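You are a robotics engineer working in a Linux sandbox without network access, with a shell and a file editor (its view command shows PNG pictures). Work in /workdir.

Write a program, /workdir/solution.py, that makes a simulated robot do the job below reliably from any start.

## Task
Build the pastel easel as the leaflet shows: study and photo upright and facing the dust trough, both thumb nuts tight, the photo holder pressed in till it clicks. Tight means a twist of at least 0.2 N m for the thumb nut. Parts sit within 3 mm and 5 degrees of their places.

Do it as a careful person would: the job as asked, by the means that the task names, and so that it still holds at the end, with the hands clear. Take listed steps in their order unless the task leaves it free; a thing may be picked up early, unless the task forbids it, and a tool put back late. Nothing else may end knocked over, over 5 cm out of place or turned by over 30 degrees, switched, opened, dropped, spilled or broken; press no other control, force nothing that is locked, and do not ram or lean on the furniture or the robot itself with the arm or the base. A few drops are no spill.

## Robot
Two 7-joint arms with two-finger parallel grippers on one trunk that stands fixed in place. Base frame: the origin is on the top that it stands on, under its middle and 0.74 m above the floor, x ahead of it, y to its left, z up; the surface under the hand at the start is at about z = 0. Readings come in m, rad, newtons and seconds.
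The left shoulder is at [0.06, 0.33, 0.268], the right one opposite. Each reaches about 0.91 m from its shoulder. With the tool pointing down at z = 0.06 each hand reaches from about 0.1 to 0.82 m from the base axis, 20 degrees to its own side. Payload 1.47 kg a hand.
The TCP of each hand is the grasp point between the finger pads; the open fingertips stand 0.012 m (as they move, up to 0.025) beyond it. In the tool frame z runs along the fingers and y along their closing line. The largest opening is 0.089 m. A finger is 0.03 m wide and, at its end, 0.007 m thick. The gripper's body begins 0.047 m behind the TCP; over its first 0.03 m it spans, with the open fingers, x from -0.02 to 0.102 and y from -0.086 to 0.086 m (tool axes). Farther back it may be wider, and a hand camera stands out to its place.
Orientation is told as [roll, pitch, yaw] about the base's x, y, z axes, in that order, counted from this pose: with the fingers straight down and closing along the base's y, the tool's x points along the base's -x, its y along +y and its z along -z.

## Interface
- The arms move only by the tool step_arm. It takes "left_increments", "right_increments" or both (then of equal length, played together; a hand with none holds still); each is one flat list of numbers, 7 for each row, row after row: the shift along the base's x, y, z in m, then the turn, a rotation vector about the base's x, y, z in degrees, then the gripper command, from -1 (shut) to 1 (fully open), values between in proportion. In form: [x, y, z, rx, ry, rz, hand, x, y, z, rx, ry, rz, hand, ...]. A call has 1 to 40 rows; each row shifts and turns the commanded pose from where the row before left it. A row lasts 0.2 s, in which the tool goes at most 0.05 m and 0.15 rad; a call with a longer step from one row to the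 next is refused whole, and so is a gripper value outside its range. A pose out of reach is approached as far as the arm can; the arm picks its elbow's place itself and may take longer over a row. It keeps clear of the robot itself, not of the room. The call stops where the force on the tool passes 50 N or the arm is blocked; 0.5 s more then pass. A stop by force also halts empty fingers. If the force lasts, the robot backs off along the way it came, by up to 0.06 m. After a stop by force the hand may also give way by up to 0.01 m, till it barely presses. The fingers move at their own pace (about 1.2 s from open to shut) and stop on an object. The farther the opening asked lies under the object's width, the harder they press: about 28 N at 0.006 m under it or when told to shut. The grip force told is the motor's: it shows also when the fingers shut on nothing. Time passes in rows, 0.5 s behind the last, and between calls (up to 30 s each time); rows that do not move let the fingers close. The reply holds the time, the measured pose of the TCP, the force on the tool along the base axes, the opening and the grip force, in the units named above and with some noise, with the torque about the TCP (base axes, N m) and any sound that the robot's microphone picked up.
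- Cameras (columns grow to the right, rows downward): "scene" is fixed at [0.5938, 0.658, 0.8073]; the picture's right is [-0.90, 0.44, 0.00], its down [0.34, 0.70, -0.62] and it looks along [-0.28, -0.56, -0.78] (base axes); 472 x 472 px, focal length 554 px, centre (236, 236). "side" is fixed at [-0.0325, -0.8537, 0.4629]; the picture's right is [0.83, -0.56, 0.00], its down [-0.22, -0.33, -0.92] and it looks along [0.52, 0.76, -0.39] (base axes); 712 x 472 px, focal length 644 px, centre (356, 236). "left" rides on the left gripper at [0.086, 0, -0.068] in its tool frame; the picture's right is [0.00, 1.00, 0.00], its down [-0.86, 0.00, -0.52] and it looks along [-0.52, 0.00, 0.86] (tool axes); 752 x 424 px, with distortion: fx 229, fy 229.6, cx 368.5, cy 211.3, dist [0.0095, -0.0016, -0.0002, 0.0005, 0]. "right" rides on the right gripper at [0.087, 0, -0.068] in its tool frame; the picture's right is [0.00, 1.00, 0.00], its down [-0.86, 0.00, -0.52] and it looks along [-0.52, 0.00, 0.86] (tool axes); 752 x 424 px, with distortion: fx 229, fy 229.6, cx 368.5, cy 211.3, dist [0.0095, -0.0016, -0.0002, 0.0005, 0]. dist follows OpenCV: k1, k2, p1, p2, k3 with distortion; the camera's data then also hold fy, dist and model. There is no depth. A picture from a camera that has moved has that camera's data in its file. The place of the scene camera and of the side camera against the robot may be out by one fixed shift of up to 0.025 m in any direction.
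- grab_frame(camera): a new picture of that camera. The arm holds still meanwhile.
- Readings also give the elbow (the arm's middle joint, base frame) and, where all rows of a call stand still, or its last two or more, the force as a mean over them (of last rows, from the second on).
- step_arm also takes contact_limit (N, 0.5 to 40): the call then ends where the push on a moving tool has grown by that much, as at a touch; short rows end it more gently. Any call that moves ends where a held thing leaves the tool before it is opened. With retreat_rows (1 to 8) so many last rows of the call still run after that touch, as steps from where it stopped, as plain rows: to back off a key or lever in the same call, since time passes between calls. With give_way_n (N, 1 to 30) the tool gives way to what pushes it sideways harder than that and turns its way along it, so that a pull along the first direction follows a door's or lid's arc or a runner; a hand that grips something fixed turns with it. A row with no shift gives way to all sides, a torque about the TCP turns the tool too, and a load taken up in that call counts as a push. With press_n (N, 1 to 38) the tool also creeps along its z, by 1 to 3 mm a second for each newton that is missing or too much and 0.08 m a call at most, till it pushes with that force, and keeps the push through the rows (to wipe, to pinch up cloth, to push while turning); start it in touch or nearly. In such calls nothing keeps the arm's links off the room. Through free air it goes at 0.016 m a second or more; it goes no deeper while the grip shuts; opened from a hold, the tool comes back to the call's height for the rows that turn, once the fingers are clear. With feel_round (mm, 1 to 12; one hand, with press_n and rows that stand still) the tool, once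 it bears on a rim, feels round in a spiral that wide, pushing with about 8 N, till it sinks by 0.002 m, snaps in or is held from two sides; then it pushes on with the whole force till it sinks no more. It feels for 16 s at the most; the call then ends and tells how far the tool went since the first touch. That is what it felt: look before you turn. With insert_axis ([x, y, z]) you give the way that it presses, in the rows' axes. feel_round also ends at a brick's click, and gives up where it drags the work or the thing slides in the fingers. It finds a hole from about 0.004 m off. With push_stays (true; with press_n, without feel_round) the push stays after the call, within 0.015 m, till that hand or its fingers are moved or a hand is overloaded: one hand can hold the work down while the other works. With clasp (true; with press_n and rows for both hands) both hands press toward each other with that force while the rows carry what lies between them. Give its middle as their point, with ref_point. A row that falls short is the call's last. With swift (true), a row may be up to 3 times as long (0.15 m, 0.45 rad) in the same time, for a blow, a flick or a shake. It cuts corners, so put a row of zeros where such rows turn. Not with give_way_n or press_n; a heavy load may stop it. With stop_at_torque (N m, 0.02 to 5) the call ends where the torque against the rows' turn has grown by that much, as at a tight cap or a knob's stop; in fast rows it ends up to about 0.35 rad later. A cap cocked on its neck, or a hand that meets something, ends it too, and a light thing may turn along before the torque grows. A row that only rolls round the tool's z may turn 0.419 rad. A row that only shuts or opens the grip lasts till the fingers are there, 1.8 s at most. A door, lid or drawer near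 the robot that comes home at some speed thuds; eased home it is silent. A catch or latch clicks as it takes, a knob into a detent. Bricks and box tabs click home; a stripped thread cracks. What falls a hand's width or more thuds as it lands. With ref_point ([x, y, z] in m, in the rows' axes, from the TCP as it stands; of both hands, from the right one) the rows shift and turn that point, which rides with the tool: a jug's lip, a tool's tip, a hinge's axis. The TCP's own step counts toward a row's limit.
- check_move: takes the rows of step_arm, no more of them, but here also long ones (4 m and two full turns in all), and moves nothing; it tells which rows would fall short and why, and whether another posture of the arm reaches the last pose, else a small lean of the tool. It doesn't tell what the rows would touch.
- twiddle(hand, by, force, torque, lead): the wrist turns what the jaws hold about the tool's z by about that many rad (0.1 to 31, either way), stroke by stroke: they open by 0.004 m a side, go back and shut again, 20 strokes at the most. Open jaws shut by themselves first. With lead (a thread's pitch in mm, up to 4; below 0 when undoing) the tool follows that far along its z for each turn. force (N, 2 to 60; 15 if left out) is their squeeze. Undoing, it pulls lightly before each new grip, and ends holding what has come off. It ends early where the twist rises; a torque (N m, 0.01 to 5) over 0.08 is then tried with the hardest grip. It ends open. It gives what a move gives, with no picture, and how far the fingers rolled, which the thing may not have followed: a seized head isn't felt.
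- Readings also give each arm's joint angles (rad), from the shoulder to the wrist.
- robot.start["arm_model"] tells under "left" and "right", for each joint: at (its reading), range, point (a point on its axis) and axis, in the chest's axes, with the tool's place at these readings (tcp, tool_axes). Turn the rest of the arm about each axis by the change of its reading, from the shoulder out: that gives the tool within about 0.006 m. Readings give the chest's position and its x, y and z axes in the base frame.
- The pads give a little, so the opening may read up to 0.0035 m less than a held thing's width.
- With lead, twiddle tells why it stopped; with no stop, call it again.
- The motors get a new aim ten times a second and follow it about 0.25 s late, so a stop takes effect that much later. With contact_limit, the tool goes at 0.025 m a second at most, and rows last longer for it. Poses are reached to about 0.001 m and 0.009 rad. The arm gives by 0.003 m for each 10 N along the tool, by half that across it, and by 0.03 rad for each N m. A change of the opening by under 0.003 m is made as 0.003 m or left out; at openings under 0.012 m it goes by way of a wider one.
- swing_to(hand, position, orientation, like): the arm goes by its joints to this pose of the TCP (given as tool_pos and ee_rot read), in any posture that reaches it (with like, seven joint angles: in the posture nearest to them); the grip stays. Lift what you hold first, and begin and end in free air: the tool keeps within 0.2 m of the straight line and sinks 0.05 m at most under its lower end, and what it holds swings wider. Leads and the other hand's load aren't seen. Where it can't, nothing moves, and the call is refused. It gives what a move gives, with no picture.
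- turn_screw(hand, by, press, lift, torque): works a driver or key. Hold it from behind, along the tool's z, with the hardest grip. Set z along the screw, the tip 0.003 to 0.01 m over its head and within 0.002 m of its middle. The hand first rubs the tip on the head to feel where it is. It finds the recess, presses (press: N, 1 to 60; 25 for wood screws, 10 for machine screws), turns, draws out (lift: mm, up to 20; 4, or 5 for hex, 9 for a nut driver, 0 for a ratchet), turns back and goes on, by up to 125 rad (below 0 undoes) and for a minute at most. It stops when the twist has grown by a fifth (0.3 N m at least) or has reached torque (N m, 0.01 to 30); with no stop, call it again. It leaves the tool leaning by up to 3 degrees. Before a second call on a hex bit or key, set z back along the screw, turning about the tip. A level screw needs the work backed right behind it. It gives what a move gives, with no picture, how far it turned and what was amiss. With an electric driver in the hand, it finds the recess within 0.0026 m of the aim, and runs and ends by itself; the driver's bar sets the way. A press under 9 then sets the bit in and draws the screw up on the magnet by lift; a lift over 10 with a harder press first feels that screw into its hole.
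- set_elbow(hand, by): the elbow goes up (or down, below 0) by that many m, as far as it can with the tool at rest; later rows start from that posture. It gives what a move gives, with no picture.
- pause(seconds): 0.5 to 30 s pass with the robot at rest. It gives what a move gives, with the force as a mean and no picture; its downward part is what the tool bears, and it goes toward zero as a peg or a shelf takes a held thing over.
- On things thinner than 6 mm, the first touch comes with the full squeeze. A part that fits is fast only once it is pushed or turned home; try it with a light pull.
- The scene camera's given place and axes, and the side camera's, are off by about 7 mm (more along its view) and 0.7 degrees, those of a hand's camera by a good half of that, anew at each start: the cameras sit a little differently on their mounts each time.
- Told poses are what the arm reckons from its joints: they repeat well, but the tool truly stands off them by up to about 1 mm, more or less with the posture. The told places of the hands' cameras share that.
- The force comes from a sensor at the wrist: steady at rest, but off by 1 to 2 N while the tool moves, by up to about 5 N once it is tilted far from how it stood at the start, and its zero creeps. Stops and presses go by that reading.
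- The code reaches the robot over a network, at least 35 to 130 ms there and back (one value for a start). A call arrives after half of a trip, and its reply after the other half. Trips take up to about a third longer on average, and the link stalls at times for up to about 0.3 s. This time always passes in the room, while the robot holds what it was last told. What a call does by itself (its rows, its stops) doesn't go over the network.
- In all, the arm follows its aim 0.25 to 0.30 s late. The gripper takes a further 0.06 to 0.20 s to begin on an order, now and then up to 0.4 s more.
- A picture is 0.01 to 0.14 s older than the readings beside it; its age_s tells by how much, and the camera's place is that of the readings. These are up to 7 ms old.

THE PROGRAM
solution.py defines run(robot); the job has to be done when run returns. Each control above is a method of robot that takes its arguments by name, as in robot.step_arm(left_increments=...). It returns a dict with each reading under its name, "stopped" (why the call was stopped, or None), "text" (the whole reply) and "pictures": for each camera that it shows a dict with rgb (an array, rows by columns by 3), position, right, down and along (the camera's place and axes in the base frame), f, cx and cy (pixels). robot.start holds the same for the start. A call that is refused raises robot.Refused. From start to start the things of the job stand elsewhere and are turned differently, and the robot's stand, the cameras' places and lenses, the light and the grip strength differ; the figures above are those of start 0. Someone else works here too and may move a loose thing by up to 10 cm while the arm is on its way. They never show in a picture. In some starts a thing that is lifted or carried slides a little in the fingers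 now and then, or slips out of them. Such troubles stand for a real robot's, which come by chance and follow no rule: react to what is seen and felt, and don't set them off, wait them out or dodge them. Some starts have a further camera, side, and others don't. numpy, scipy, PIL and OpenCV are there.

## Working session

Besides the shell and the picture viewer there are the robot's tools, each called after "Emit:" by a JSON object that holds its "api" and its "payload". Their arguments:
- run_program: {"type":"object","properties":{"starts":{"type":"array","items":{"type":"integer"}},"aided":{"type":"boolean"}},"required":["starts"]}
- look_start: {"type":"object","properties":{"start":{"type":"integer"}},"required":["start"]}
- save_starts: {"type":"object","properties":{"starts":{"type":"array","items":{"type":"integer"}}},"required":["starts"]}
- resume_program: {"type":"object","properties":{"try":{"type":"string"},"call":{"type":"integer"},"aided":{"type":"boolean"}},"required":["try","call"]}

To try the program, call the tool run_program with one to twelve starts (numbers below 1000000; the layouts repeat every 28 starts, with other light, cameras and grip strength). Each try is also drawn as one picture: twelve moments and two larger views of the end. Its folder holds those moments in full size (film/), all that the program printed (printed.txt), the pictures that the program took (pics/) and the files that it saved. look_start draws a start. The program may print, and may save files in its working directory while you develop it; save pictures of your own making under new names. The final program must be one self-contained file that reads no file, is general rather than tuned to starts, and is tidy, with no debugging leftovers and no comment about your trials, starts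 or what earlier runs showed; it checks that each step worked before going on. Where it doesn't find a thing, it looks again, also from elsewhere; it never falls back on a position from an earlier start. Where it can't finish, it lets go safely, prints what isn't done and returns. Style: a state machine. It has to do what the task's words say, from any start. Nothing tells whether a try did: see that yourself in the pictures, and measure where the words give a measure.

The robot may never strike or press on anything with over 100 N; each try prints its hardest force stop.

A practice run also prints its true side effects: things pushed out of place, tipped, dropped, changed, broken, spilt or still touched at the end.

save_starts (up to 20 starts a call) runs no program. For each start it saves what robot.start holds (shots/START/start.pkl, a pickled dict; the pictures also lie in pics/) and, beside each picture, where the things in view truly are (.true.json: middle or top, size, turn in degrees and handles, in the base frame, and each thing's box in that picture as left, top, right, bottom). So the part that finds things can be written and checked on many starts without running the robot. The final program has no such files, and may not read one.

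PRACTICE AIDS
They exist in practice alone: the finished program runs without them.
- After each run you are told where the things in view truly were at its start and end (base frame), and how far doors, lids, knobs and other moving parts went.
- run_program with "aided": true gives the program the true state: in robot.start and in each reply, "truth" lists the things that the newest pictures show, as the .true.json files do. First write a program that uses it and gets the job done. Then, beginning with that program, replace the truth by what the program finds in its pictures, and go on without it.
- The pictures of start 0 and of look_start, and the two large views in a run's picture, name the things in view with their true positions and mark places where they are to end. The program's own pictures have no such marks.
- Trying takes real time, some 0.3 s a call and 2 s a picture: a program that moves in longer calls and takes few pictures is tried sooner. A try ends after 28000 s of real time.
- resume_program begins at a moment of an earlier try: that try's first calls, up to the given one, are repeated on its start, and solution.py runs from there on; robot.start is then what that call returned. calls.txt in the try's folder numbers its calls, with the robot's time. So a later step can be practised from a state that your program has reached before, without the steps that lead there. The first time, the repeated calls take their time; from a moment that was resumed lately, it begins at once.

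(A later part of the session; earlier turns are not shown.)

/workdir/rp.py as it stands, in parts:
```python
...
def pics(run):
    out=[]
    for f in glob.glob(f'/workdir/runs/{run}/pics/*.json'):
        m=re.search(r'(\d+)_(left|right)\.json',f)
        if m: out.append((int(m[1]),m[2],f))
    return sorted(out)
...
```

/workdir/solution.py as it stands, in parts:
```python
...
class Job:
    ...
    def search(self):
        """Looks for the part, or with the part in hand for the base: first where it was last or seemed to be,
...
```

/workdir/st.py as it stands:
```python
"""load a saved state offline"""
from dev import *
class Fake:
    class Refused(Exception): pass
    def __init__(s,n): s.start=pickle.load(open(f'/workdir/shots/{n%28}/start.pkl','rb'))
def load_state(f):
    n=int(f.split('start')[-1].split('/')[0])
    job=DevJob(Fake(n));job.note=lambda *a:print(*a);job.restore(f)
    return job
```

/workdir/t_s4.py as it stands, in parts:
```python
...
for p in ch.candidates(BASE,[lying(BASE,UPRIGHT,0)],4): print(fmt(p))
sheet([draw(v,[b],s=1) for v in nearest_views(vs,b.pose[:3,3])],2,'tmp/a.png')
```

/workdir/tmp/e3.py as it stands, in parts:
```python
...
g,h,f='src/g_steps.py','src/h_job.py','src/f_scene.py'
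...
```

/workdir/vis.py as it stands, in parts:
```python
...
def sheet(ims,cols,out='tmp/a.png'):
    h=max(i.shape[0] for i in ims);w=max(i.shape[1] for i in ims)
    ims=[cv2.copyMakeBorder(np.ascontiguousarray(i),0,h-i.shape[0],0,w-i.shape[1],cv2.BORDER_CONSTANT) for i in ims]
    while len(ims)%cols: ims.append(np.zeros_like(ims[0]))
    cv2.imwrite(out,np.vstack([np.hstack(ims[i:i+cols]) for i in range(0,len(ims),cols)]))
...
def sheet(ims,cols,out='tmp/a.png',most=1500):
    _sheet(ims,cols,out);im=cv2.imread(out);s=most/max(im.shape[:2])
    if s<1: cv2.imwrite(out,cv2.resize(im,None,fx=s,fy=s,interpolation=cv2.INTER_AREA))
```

```bash
cd /workdir && cat > tmp/e035.txt <<'E'
180:352 -20 15 -177;252 -60 108 0;224 28 50 3;455 -50 108 -178;474 42 50 3;354 -55 118 -177;353 -55 44 3;354 -55 187 3;354 -56 231 -177;352 -11 35 -177;351 35 81 3;455 -50 201 159;252 -60 201 -103;354 -55 199 3
181:270 88 15 -142;372 123 108 -144;334 208 50 -142;211 -2 108 36;137 55 50 38;292 61 118 -142;291 61 44 38;291 60 187 38;291 60 231 -141;264 95 35 38;235 131 81 38;372 123 201 26;211 -2 201 -151;291 61 200 -141
182:352 7 15 -86;381 111 108 -89;305 -121 50 94;394 -92 108 91;289 128 50 93;387 9 118 -86;387 10 44 94;387 10 187 -86;387 10 231 -86;343 7 35 94;297 3 81 94;394 -92 201 76;381 111 201 121;387 10 200 94
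183:352 -9 15 -88;383 94 108 -91;293 114 50 -88;390 -110 108 90;301 -136 50 92;387 -8 118 -88;387 -8 44 92;387 -8 187 92;387 -7 231 -88;343 -9 35 92;297 -11 81 -88;383 94 201 74;390 -111 201 -140;387 -8 200 93
184:269 85 15 19;161 85 108 16;168 -7 50 -162;354 151 108 -164;405 73 50 -162;257 118 118 19;258 118 44 -161;257 119 187 -161;256 119 231 18;272 77 35 19;286 32 81 18;161 85 201 -178;354 151 201 -43;257 119 199 -162
185:231 39 15 5;329 83 108 -177;361 -5 50 -175;127 65 108 3;112 -27 50 5;228 74 118 5;228 74 44 6;228 74 187 5;228 74 231 5;232 30 35 -175;236 -15 81 -175;329 83 201 173;127 65 201 -56;228 74 200 -175
186:176 50 15 85;131 -48 108 82;218 -80 50 -95;150 155 108 -98;242 169 50 -95;141 53 118 85;141 54 44 85;140 53 187 85;141 54 231 85;184 50 35 -95;230 44 81 85;131 -48 201 68;150 155 201 114;140 53 200 -95
187:280 0 15 153;355 -77 108 151;416 -7 50 -27;173 14 108 -29;193 105 50 -26;264 -32 118 154;264 -31 44 -26;264 -32 187 154;264 -32 231 154;283 8 35 -27;305 49 81 153;355 -77 201 148;173 14 201 90;264 -32 200 -27
188:264 -120 15 -179;367 -153 108 179;138 -68 50 -179;162 -158 108 -1;388 -62 50 -179;265 -155 118 -178;265 -155 44 -178;264 -156 187 1;264 -156 231 -179;263 -111 35 -179;262 -64 81 2;367 -153 201 164;162 -158 201 43;264 -156 200 1
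189:354 46 15 -74;360 153 108 -77;334 -90 50 105;415 -42 108 103;267 152 50 105;387 56 118 -74;387 55 44 106;388 56 187 106;387 55 231 -74;345 44 35 106;300 31 81 -74;360 153 201 87;415 -42 201 -29;388 56 200 -73
190:272 125 15 -162;379 123 108 -164;374 216 50 18;186 60 108 16;136 139 50 18;282 92 118 -161;283 92 44 18;282 92 187 18;281 92 231 -162;269 133 35 -162;255 177 81 18;186 60 201 2;379 123 201 -87;282 92 200 -161
191:352 53 15 83;305 -44 108 81;392 -77 50 -97;329 159 108 -99;422 171 50 83;317 58 118 84;317 58 44 84;317 58 187 -97;317 57 231 83;361 53 35 83;407 46 81 83;305 -44 201 -114;329 159 201 -180;317 58 200 -97
E
cat endcheck.py; python endcheck.py tmp/e035.txt; cmp solution.py final.py && cmp solution.py runs/035_start180/solution.py && echo same; for s in $(seq 180 191); do echo -n "$s: tw $(grep -c twiddle runs/035_start$s/calls.txt) pics $(ls runs/035_start$s/pics | grep -c png) | "; done; echo; grep -h -v -E "^[0-9]+ [0-9.]+ s [a-z_]+$" runs/035_start*/calls.txt | head
```

```text
"""endcheck.py FILE: rows 'start: base; post; fork; post; fork; study; ledge; rail; photo; trough; stick; nut; nut; holder', each 'x y z yaw' in mm/deg"""
import sys,numpy as np
names='post fork post fork study ledge rail photo trough stick nut nut holder'.split()
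ideal=dict(post=(102,35,108),fork=(125,-55,50),study=(0,35,118),ledge=(0,35,44),rail=(0,35,186),photo=(0,35,230),trough=(0,-8,36),stick=(0,-55,81),nut=(102,35,200),holder=(0,35,198.5))
for line in open(sys.argv[1]):
    s,rest=line.split(':');v=np.array([[float(x) for x in p.split()] for p in rest.split(';')]);b=v[0];best=None
    for yaw in b[3]+np.linspace(-.5,.5,11):
        c,n=np.cos(np.radians(yaw)),np.sin(np.radians(yaw));out=[]
        for nm,p in zip(names,v[1:]):
            d=p[:2]-b[:2];q=np.array([c*d[0]+n*d[1],-n*d[0]+c*d[1],p[2]]);i=np.array(ideal[nm],float);i[0]*=np.sign(q[0])
            per=360 if nm in('study','photo','post') else 180
            a=0 if nm=='nut' else (p[3]-yaw-(180 if nm=='post' and q[0]>0 else 0)+per/2)%per-per/2
            out.append((np.linalg.norm(q-i),abs(a),nm))
        if best is None or sum(o[0]**2 for o in out)<sum(o[0]**2 for o in best): best=out
    w=max(best);a=max(best,key=lambda o:o[1]);print(s,f'worst {w[0]:.1f} mm ({w[2]}), {a[1]:.1f} deg ({a[2]})')
180 worst 1.8 mm (stick), 2.9 deg (post)
181 worst 1.7 mm (holder), 1.9 deg (post)
182 worst 1.6 mm (holder), 2.8 deg (post)
183 worst 1.6 mm (nut), 2.9 deg (post)
184 worst 2.2 mm (photo), 2.8 deg (post)
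185 worst 1.5 mm (holder), 2.1 deg (post)
186 worst 1.9 mm (holder), 2.5 deg (post)
187 worst 1.7 mm (holder), 2.4 deg (post)
188 worst 2.0 mm (holder), 2.3 deg (post)
189 worst 1.6 mm (trough), 2.7 deg (post)
190 worst 2.0 mm (photo), 1.9 deg (post)
191 worst 1.7 mm (trough), 2.1 deg (post)
same
180: tw 6 pics 125 | 181: tw 6 pics 107 | 182: tw 6 pics 115 | 183: tw 6 pics 123 | 184: tw 6 pics 111 | 185: tw 6 pics 107 | 186: tw 5 pics 108 | 187: tw 6 pics 108 | 188: tw 6 pics 111 | 189: tw 6 pics 125 | 190: tw 6 pics 112 | 191: tw 6 pics 109 | 
```

```bash
cd /workdir && python - <<'E'
import cv2,numpy as np,re
from rp import *
ims=[]
for s in range(180,192):
    run=f'035_start{s}';n,side,f=pics(run)[-1]
    im=cv2.imread(f[:-5]+'.png')[::-1,::-1][60:424,150:620].copy();cv2.putText(im,f'{s} {n}',(5,18),0,0.6,(0,255,255),2);ims.append(gam(im,0.8))
sheet(ims,4,'tmp/a.png',1800)
E
python - <<'E'
import re
for s in range(180,192):
    L=[l.split() for l in open(f'/workdir/runs/035_start{s}/calls.txt')]
    c=''.join({'step_arm':'s','check_move':'c','grab_frame':'G','twiddle':'T','set_elbow':'e','swing_to':'w'}.get(l[3],'?') for l in L)
    i=c.rindex('T');print(s,len(c),'G',c.count('G'),c[i:i+150])
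E
```

```text
180 655 G 121 TscsGcscssGcccswccsscscsGcsGcsGecscssGcccsccsscscsGcsGcsGecswcsGcsGcssssscssssecsGcsGcssssscssGsGcsssGcssGsGssssscsssssssssssssssscsGecsGcsGcssssscssG
181 543 G 103 TscsGecscsGcsGcsssssscssGsGcsssGcssGsGssssscssssssssssssssscsGcsGcsGcssssscssGsGssGssscsGcscsGcsGcssssscssGsGcsssssGcssGsGssGssssscsGcscsGcsGcssssscss
182 607 G 111 TscsGcsGcsGcssssscssGsGcsssGcssGsGssssssssssssssssssssssecsssGcssGsGsssssssscsssssssssssssscsGcsGcsGcssssscssGsGssGssscsGcscsGcsGcssssscssGsGcsssssGcs
183 642 G 119 TscsGcsGcsGcssssscssGsGcsssGcssGsGssssscsssssssssssssscsGcsGcsGcssssscssGsGssGssscsGecscsGcsGcssssssscsGcsGcsGcsGcsGcssssscssGsGcsssssGcssGsGsssGsssGs
184 569 G 107 TscsGcswcsGcsGcccsGcsGcssssscsssssecswcsGcsGcssssscssGsGcsssGcssGsGssssscsssssssssssssssscsGcsGcsGcssssscssGsGssGssscsGcscsGcsGcssssscssGsGcsssssGcssG
185 546 G 103 TscsGcsGcsGcssssscssGsGcsssGcssGsGssssscsssssssssssssscsGcsGcsGcssssscssGsGssGssscsGcsecsGcsGcssssscssGsGcsssssGcssGsGssGssssscsGcscsGcsGcssssscssGsGs
186 551 G 104 TscsGcsGcsGccssssscsssGsGcsssGcssGsGssssscsssssssssssssscsGcsGcsGcssssscssGsGssGssscsGcssecsGcsGcssssscssGsGcsssssGcssGsGssGssssscsGcsscsGcsGcssssscss
187 543 G 104 TscsGcsGcsGcssssscssGsGcsssGcssGsGssssscsssssssssssssscsGcsGcsGcssssscssGsGssGssscsGcsecsGcsGcssssscssGsGcsssssGcssGsGssGssssscsGcsecsGcsGcssssscssGsG
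188 567 G 107 TscsGcscsGcsGcssssscssGsGcsssGcssGsGssssscsssssssssssssssscsGecsGcsGcssssscssGsGssGssscsGcswcscsGcsGcsssssscssGsGcsssssGcssGsGsssGsssGsssGsssGssGsssss
189 677 G 121 TscsGcscsGcsGcssssscssssecsGcsGcssssscssGsGcsssGcssGsGssssssssssscsssssssssssssssecsGcsGcsGcscsGcsGcsssssscssssscsscsGcsGcssssscssGsGcsssGcssGsGsssssc
190 556 G 108 TscsGecsGcsGcsGcsGcssssscssGsGcsssGcssGsGssssscsssssssssssssscsGecsGcsGcssssscssGsGssGssscsGcscsGcsGcssssscssGsGcsssssGcssGsGssGssssscsGcscsGcsGcsssss
191 570 G 105 TscsGcswcsGcsGcssssscssssecsGcsGcssssscssGsGcsssGcssGsGssssscssssssssssssssscsGecsGcsGcssssscssGsGssGssscsGcscsGcsGcsssssscsssGsGcsssssGcssGsGssGsssss
```

View /workdir/tmp/a.png

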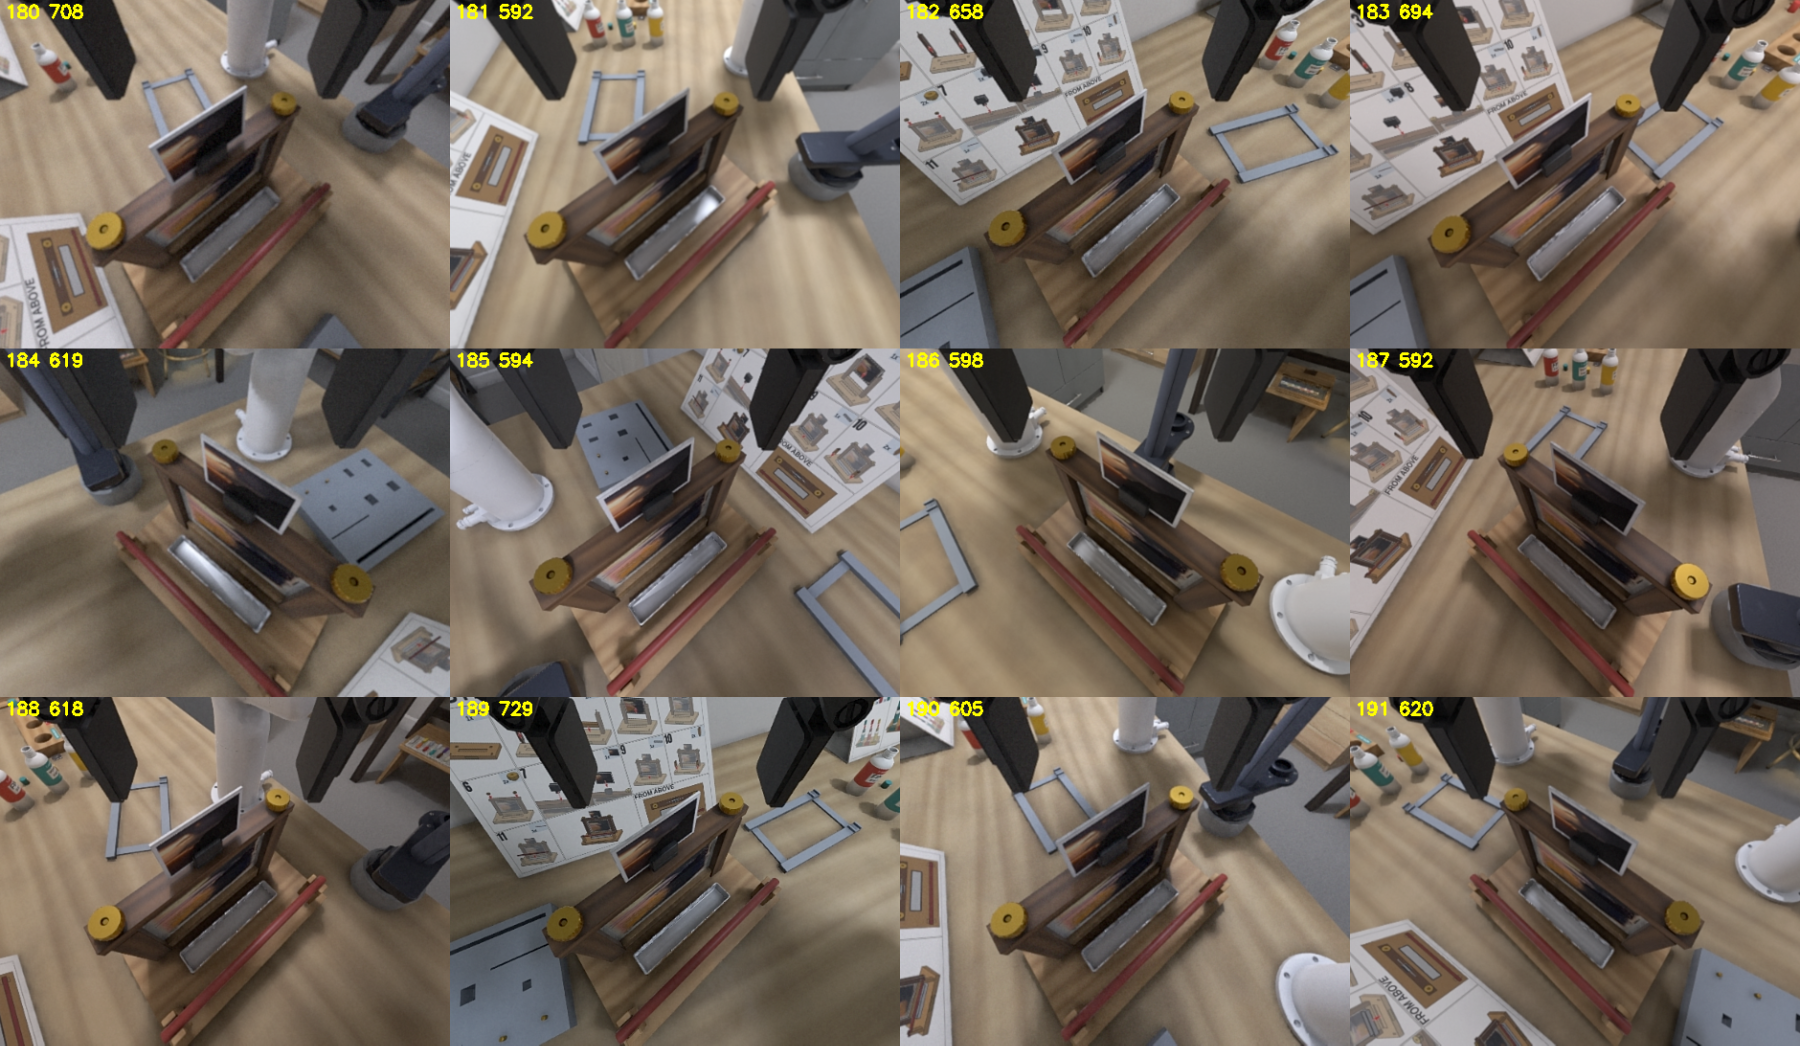

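```bash
cd /workdir && cmp solution.py tmp/final_v3.py && echo same && ls runs | tail -15 && for s in 180 182 183 188 189; do echo "== $s"; cat runs/035_start$s/printed.txt | head -30; ls runs/035_start$s/pics | wc -l; wc -l runs/035_start$s/calls.txt; done; cat rp.py | head -60
```

```text
same
033_start166
033_start167
034_start147
035_start180
035_start181
035_start182
035_start183
035_start184
035_start185
035_start186
035_start187
035_start188
035_start189
035_start190
035_start191
== 180
The easel is built.
250
655 runs/035_start180/calls.txt
== 182
The easel is built.
230
607 runs/035_start182/calls.txt
== 183
The easel is built.
246
642 runs/035_start183/calls.txt
== 188
The easel is built.
222
567 runs/035_start188/calls.txt
== 189
The easel is built.
250
677 runs/035_start189/calls.txt
"""views from a final.py run's pics"""
import json,glob,re
from dv import *
def pics(run):
    out=[]
    for f in glob.glob(f'/workdir/runs/{run}/pics/*.json'):
        m=re.search(r'(\d+)_(left|right)\.json',f)
        if m: out.append((int(m[1]),m[2],f))
    return sorted(out)
def views(run,lo,hi,mounts,gap=0.0888):
    vs=[]
    for n,side,f in pics(run):
        if lo<=n<=hi:
            p=json.load(open(f));p['rgb']=cv2.imread(f[:-5]+'.png')[:,:,::-1].copy()
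            told=pose(Rotation.from_matrix(np.array([p['right'],p['down'],p['along']]).T).as_matrix(),p['position'])
            v=View(p,told@inv(NOM),gap,NOM,mounts[side]);v.n=n;v.side=side;vs.append(v)
    return vs
def mounts(): return {s:Freedom((5,5,5,.6,.6,.6)) for s in('left','right')}
from dev import truth_where,truth_all,fill
from st import Fake
class J(Job):
    def note(s,*a): pass
    def show(s,*a): pass
    def found(s,name,bodies,views): s.out[name]=bodies[name]
    def sweep(s):
        s.scene.tables.update(table_tones(s.sv));return s.sv
    def look_round(s,arm,p,h): return s.cal[arm.side]
def survey(run):
    s=int(run.split('start')[1]);job=J(Fake(s%28));job.out={};job.m={a.side:a.mount for a in job.rig.arms}
    ns=[n for n,_,_ in pics(run) if n>0]
    vs=views(run,1,ns[23],job.m);job.sv=vs[:18];job.cal=dict(right=vs[18:21],left=vs[21:24])
    job.cal={s:[v for v in vs[18:] if v.side==s][:3] for s in('left','right')}
    job.survey();return job
def skip_to(job,part):
    while job.step.part!=part:
        s=job.steps.pop(0);seat=job.free_seats(s)[0][1];job.scene.take(s.part);job.where[s.part]=raised(seat,-7*MM*(s.part in NUTS));job.built.append(s.part)
```

```bash
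cd /workdir && ls runs/035_start189 runs/035_start189/film && ls runs/035_start189/pics | grep png | tr '\n' ' ' && echo && cat runs/035_start189/calls.txt | cut -c1-150 | tail -150
```

```text
runs/035_start189:
calls.txt
film
film.png
pics
printed.txt
solution.py

runs/035_start189/film:
00_0s.png
01_44s.png
02_91s.png
03_128s.png
04_197s.png
05_282s.png
06_390s.png
07_636s.png
08_958s.png
09_1132s.png
10_1322s.png
11_1525s.png
000_left.png 000_right.png 000_scene.png 000_side.png 008_left.png 012_left.png 015_left.png 019_left.png 022_left.png 026_left.png 029_left.png 033_left.png 036_left.png 044_right.png 047_right.png 051_right.png 054_right.png 058_right.png 061_right.png 065_right.png 068_right.png 072_right.png 076_right.png 079_right.png 083_right.png 091_left.png 094_left.png 098_left.png 102_left.png 106_left.png 117_left.png 120_left.png 143_left.png 146_left.png 149_left.png 161_left.png 163_left.png 175_left.png 181_right.png 184_right.png 195_right.png 197_right.png 201_right.png 221_right.png 226_left.png 230_left.png 240_left.png 242_left.png 246_left.png 262_left.png 268_right.png 271_right.png 281_right.png 284_right.png 287_right.png 296_right.png 302_left.png 305_left.png 316_left.png 318_left.png 327_left.png 338_left.png 341_left.png 344_left.png 354_left.png 360_left.png 364_left.png 366_left.png 375_left.png 385_left.png 391_left.png 394_left.png 409_left.png 412_left.png 423_left.png 425_left.png 430_left.png 434_left.png 436_left.png 468_left.png 471_left.png 474_left.png 480_left.png 483_left.png 503_right.png 506_right.png 516_right.png 518_right.png 523_right.png 527_right.png 529_right.png 556_right.png 561_left.png 564_left.png 574_left.png 576_left.png 580_left.png 586_left.png 591_right.png 594_right.png 598_right.png 601_right.png 611_right.png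 613_right.png 621_right.png 625_right.png 627_right.png 630_right.png 638_right.png 643_left.png 646_left.png 657_left.png 659_left.png 667_left.png 670_left.png 673_left.png 683_left.png 685_left.png 699_left.png 705_right.png 708_right.png 718_right.png 720_right.png 723_right.png 729_right.png 
528 1254.4 s step_arm
529 1254.5 s grab_frame
530 1257.4 s step_arm
531 1258.4 s step_arm
532 1259.9 s step_arm
533 1260.1 s check_move
534 1268.4 s step_arm
535 1268.5 s grab_frame
536 1269.6 s check_move
537 1276.9 s step_arm
538 1277.0 s check_move
539 1282.3 s step_arm
540 1282.4 s grab_frame
541 1282.6 s check_move
542 1286.5 s step_arm
543 1286.6 s grab_frame
544 1287.9 s set_elbow
545 1288.8 s check_move
546 1292.7 s step_arm
547 1292.8 s grab_frame
548 1293.0 s check_move
549 1296.8 s step_arm
550 1297.0 s grab_frame
551 1297.2 s check_move
552 1299.3 s step_arm
553 1300.1 s step_arm
554 1303.2 s step_arm
555 1304.7 s step_arm
556 1306.8 s step_arm
557 1307.0 s check_move
558 1312.4 s step_arm
559 1315.5 s step_arm
560 1315.6 s grab_frame
561 1318.4 s step_arm
562 1318.5 s grab_frame
563 1318.8 s check_move
564 1322.3 s step_arm
565 1330.0 s step_arm
566 1331.3 s step_arm
567 1333.0 s step_arm
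568 1334.5 s step_arm
569 1334.6 s grab_frame
570 1334.8 s check_move
571 1337.5 s step_arm
572 1340.6 s step_arm
573 1340.7 s grab_frame
574 1343.5 s step_arm
575 1343.6 s grab_frame
576 1345.0 s step_arm
577 1347.5 s step_arm
578 1347.6 s grab_frame
579 1348.9 s step_arm
580 1350.0 s step_arm
581 1351.7 s step_arm
582 1353.3 s step_arm
583 1356.6 s step_arm
584 1356.8 s check_move
585 1361.1 s step_arm
586 1361.2 s grab_frame
587 1362.0 s check_move
588 1369.9 s step_arm
589 1370.1 s check_move
590 1374.3 s step_arm
591 1374.5 s grab_frame
592 1374.7 s check_move
593 1378.5 s step_arm
594 1378.7 s grab_frame
595 1378.9 s check_move
596 1380.6 s step_arm
597 1381.4 s step_arm
598 1384.3 s step_arm
599 1386.0 s step_arm
600 1388.1 s step_arm
601 1388.2 s check_move
602 1395.9 s step_arm
603 1397.2 s step_arm
604 1397.3 s grab_frame
605 1400.4 s step_arm
606 1400.6 s grab_frame
607 1402.4 s step_arm
608 1405.5 s step_arm
609 1408.0 s step_arm
610 1409.0 s step_arm
611 1410.5 s step_arm
612 1410.7 s check_move
613 1414.1 s step_arm
614 1414.3 s grab_frame
615 1414.9 s check_move
616 1419.2 s step_arm
617 1419.4 s grab_frame
618 1419.5 s check_move
619 1423.5 s step_arm
620 1423.6 s grab_frame
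621 1423.8 s check_move
622 1425.4 s step_arm
623 1426.3 s step_arm
624 1429.4 s step_arm
625 1430.9 s step_arm
626 1433.0 s step_arm
627 1433.1 s check_move
628 1439.2 s step_arm
629 1440.5 s step_arm
630 1440.6 s grab_frame
631 1443.6 s step_arm
632 1443.7 s grab_frame
633 1445.3 s step_arm
634 1447.3 s step_arm
635 1448.2 s step_arm
636 1449.5 s step_arm
637 1451.1 s step_arm
638 1452.0 s step_arm
639 1453.3 s step_arm
640 1456.4 s step_arm
641 1458.9 s step_arm
642 1460.2 s step_arm
643 1461.7 s step_arm
644 1461.8 s check_move
645 1464.9 s step_arm
646 1465.1 s grab_frame
647 1465.4 s check_move
648 1472.7 s step_arm
649 1472.8 s check_move
650 1477.9 s step_arm
651 1478.1 s grab_frame
652 1478.2 s check_move
653 1482.1 s step_arm
654 1482.4 s grab_frame
655 1482.6 s check_move
656 1484.5 s step_arm
657 1485.4 s step_arm
658 1490.0 s step_arm
659 1491.6 s step_arm
660 1493.7 s step_arm
661 1493.8 s check_move
662 1499.7 s step_arm
663 1501.0 s step_arm
664 1501.1 s grab_frame
665 1503.9 s step_arm
666 1504.1 s grab_frame
667 1505.5 s step_arm
668 1508.2 s step_arm
669 1508.3 s grab_frame
670 1509.8 s step_arm
671 1511.1 s step_arm
672 1512.6 s step_arm
673 1512.7 s check_move
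674 1516.2 s step_arm
675 1516.4 s grab_frame
676 1516.6 s check_move
677 1524.5 s step_arm
```

```bash
cd /workdir && cat > tmp/sheet.py <<'E'
import sys,glob,re,cv2,numpy as np
run,lo,hi,out=sys.argv[1],int(sys.argv[2]),int(sys.argv[3]),sys.argv[4]
fs=sorted((int(re.search(r'(\d+)_',f.split('/')[-1])[1]),f) for f in glob.glob(f'runs/{run}/pics/*_*.png') if re.search('left|right',f))
ims=[]
for n,f in fs:
    if lo<=n<=hi:
        im=cv2.resize(cv2.imread(f)[:,126:626],(400,339));cv2.putText(im,f.split('/')[-1][:-4],(4,18),0,.6,(0,0,255),2);ims.append(im)
while len(ims)%5: ims.append(np.zeros_like(ims[0]))
cv2.imwrite(out,np.vstack([np.hstack(ims[i:i+5]) for i in range(0,len(ims),5)]))
E
python tmp/sheet.py 035_start189 316 436 tmp/s189.png; for s in 180 182 183; do echo == $s; ls runs/035_start$s/pics | grep png | sed 's/.png//;s/_left/L/;s/_right/R/' | tr '\n' ' '; echo; done; grep -n "Step(" solution.py | head -30
```

```text
== 180
000L 000R 000_scene 000_side 008L 012L 015L 019L 022L 026L 029L 033L 036L 044R 047R 051R 054R 058R 061R 065R 068R 072R 076R 079R 083R 091L 094L 098L 102L 106L 117L 120L 132L 136L 139L 150L 153L 165L 171R 174R 186R 188R 191R 211R 217L 220L 231L 233L 236L 252L 259R 262R 273R 275R 278R 287R 293L 296L 307L 309L 318L 330L 333L 336L 346L 348L 358L 369L 375R 389L 393L 396L 403R 417L 420L 423L 430L 433L 449L 452L 462L 464L 469L 474L 476L 501L 505L 508L 519L 521L 524L 530L 535R 538R 549R 551R 558R 562R 564R 567R 575R 581L 584L 594L 596L 604L 608L 611L 622L 624L 638L 643R 646R 656R 665R 668R 674R 677R 680R 683R 686R 696R 698R 701R 708R 
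== 182
000L 000R 000_scene 000_side 008L 012L 015L 019L 022L 026L 029L 033L 036L 044R 047R 051R 054R 058R 061R 065R 068R 072R 076R 079R 083R 091L 094L 098L 102L 106L 117L 120L 137L 141L 144L 155L 158L 174L 180R 183R 194R 197R 200R 210R 213R 224R 227R 230R 249R 255L 258L 269L 271L 274L 290L 296R 299R 309R 311R 315R 324R 332L 335L 345L 347L 357L 368L 371L 374L 384L 386L 396L 406L 409L 412L 423L 425L 430L 434L 436L 465L 469L 471L 498L 501L 504L 514L 516L 519L 526L 531R 534R 544R 546R 553R 558R 560R 563R 571R 576L 579L 591L 593L 602L 605L 608L 618L 620L 628L 633R 637R 647R 649R 652R 658R 
== 183
000L 000R 000_scene 000_side 008L 012L 015L 019L 022L 026L 029L 033L 036L 044R 047R 051R 054R 058R 061R 065R 068R 072R 076R 079R 083R 091L 094L 098L 102L 106L 117L 120L 133L 136L 139L 151L 153L 165L 171R 174R 186R 195R 198R 209R 211R 214R 245R 248R 259R 261R 264R 283R 289L 292L 303L 305L 308L 328L 334R 337R 350R 352R 355R 364R 370L 373L 383L 385L 395L 406L 409L 412L 422L 424L 433L 443L 446L 449L 460L 462L 467L 471L 473L 497L 500L 503L 513L 515L 518L 525L 531R 534R 545R 548R 551R 554R 558R 568R 570R 577R 581R 583R 587R 591R 595R 599R 607R 612L 615L 625L 627L 638L 641L 644L 654L 656L 664L 669R 672R 683R 685R 688R 694R 
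1361:    *(Step(post, post_seats, POST_GRIPS, 20) for post in POSTS),
1362:    Step('ledge', ledge_seats, pinch((24.5, 0, 7), 22, (0,), 6) + pinch((-24.5, 0, 7), 22, (180,), 6), 149, if_slid=State.PUT_BACK),
1363:    Step('study', study_seats, pinch((-28, 0, 76), 5, (0,)) + pinch((28, 0, 76), 5, (180,)), 121, if_slid=State.SQUARE),
1364:    Step('rail', rail_seats, pinch((-22, 0, 2.5), 28, (0,), 6) + pinch((22, 0, 2.5), 28, (180,), 6), 27, if_slid=State.PUT_BACK),
1365:    *(Step(nut, nut_seats, pinch((0, 0, 3.5), 26, range(0, 360, 45), 5, leans=LEANS), 6, State.TIGHTEN) for nut in NUTS),
1366:    Step('holder', holder_seats, HOLDER_GRIPS, 11, State.PRESS, force=14, gauged=True),
1367:    Step('photo', photo_seats, pinch((0, 0, 28), 2, (0, 180)), 15, if_slid=State.SQUARE),
1368:    Step('trough', trough_seats, trough_grips(), 5, if_slid=State.PUT_BACK, gauged=True),
1369:    *(Step(fork, fork_seats, FORK_GRIPS, 16, force=6) for fork in FORKS),
1370:    Step('stick', stick_seats, pinch((0, 0, -8), 12, (0, 180)) + pinch((0, 0, -3.5), 12, (0, 180), cost=2), 11,
1625:        return Step(name, lambda _: spots, grips, 0)
```

View /workdir/tmp/s189.png

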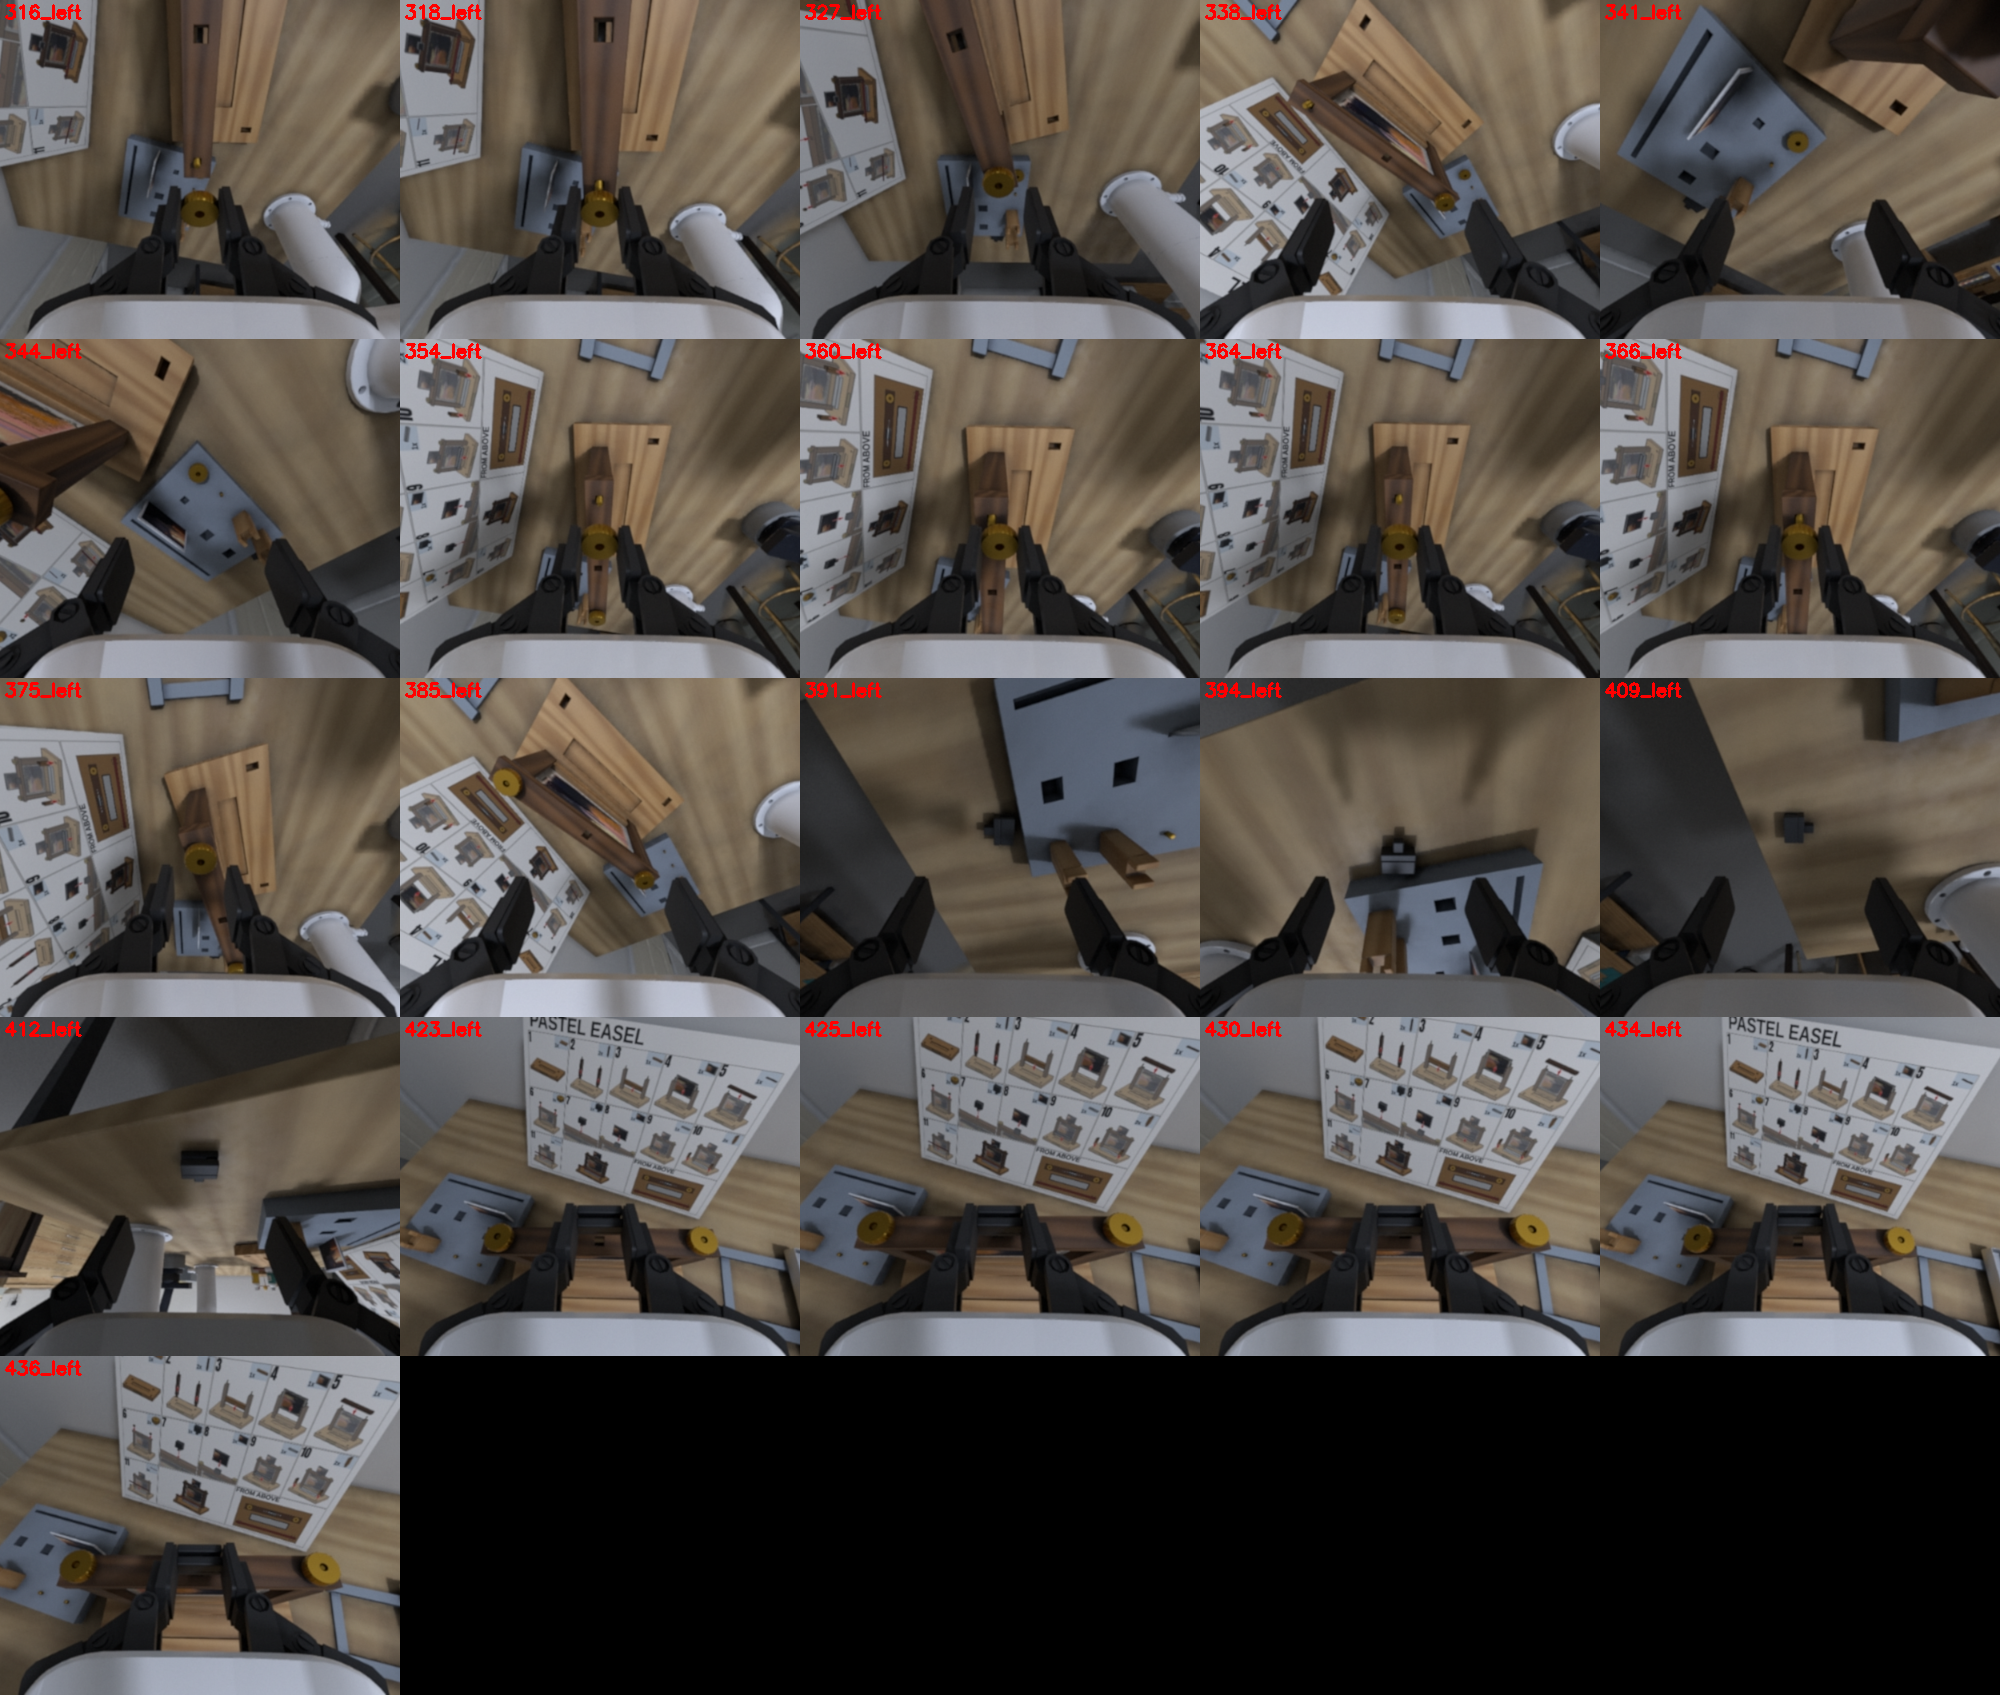

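```bash
cd /workdir && python tmp/sheet.py 035_start189 436 586 tmp/s189b.png; python tmp/sheet.py 035_start180 389 505 tmp/s180.png; python tmp/sheet.py 035_start182 406 501 tmp/s182.png; python tmp/sheet.py 035_start183 525 612 tmp/s183.png
```

```text
(no output)
```

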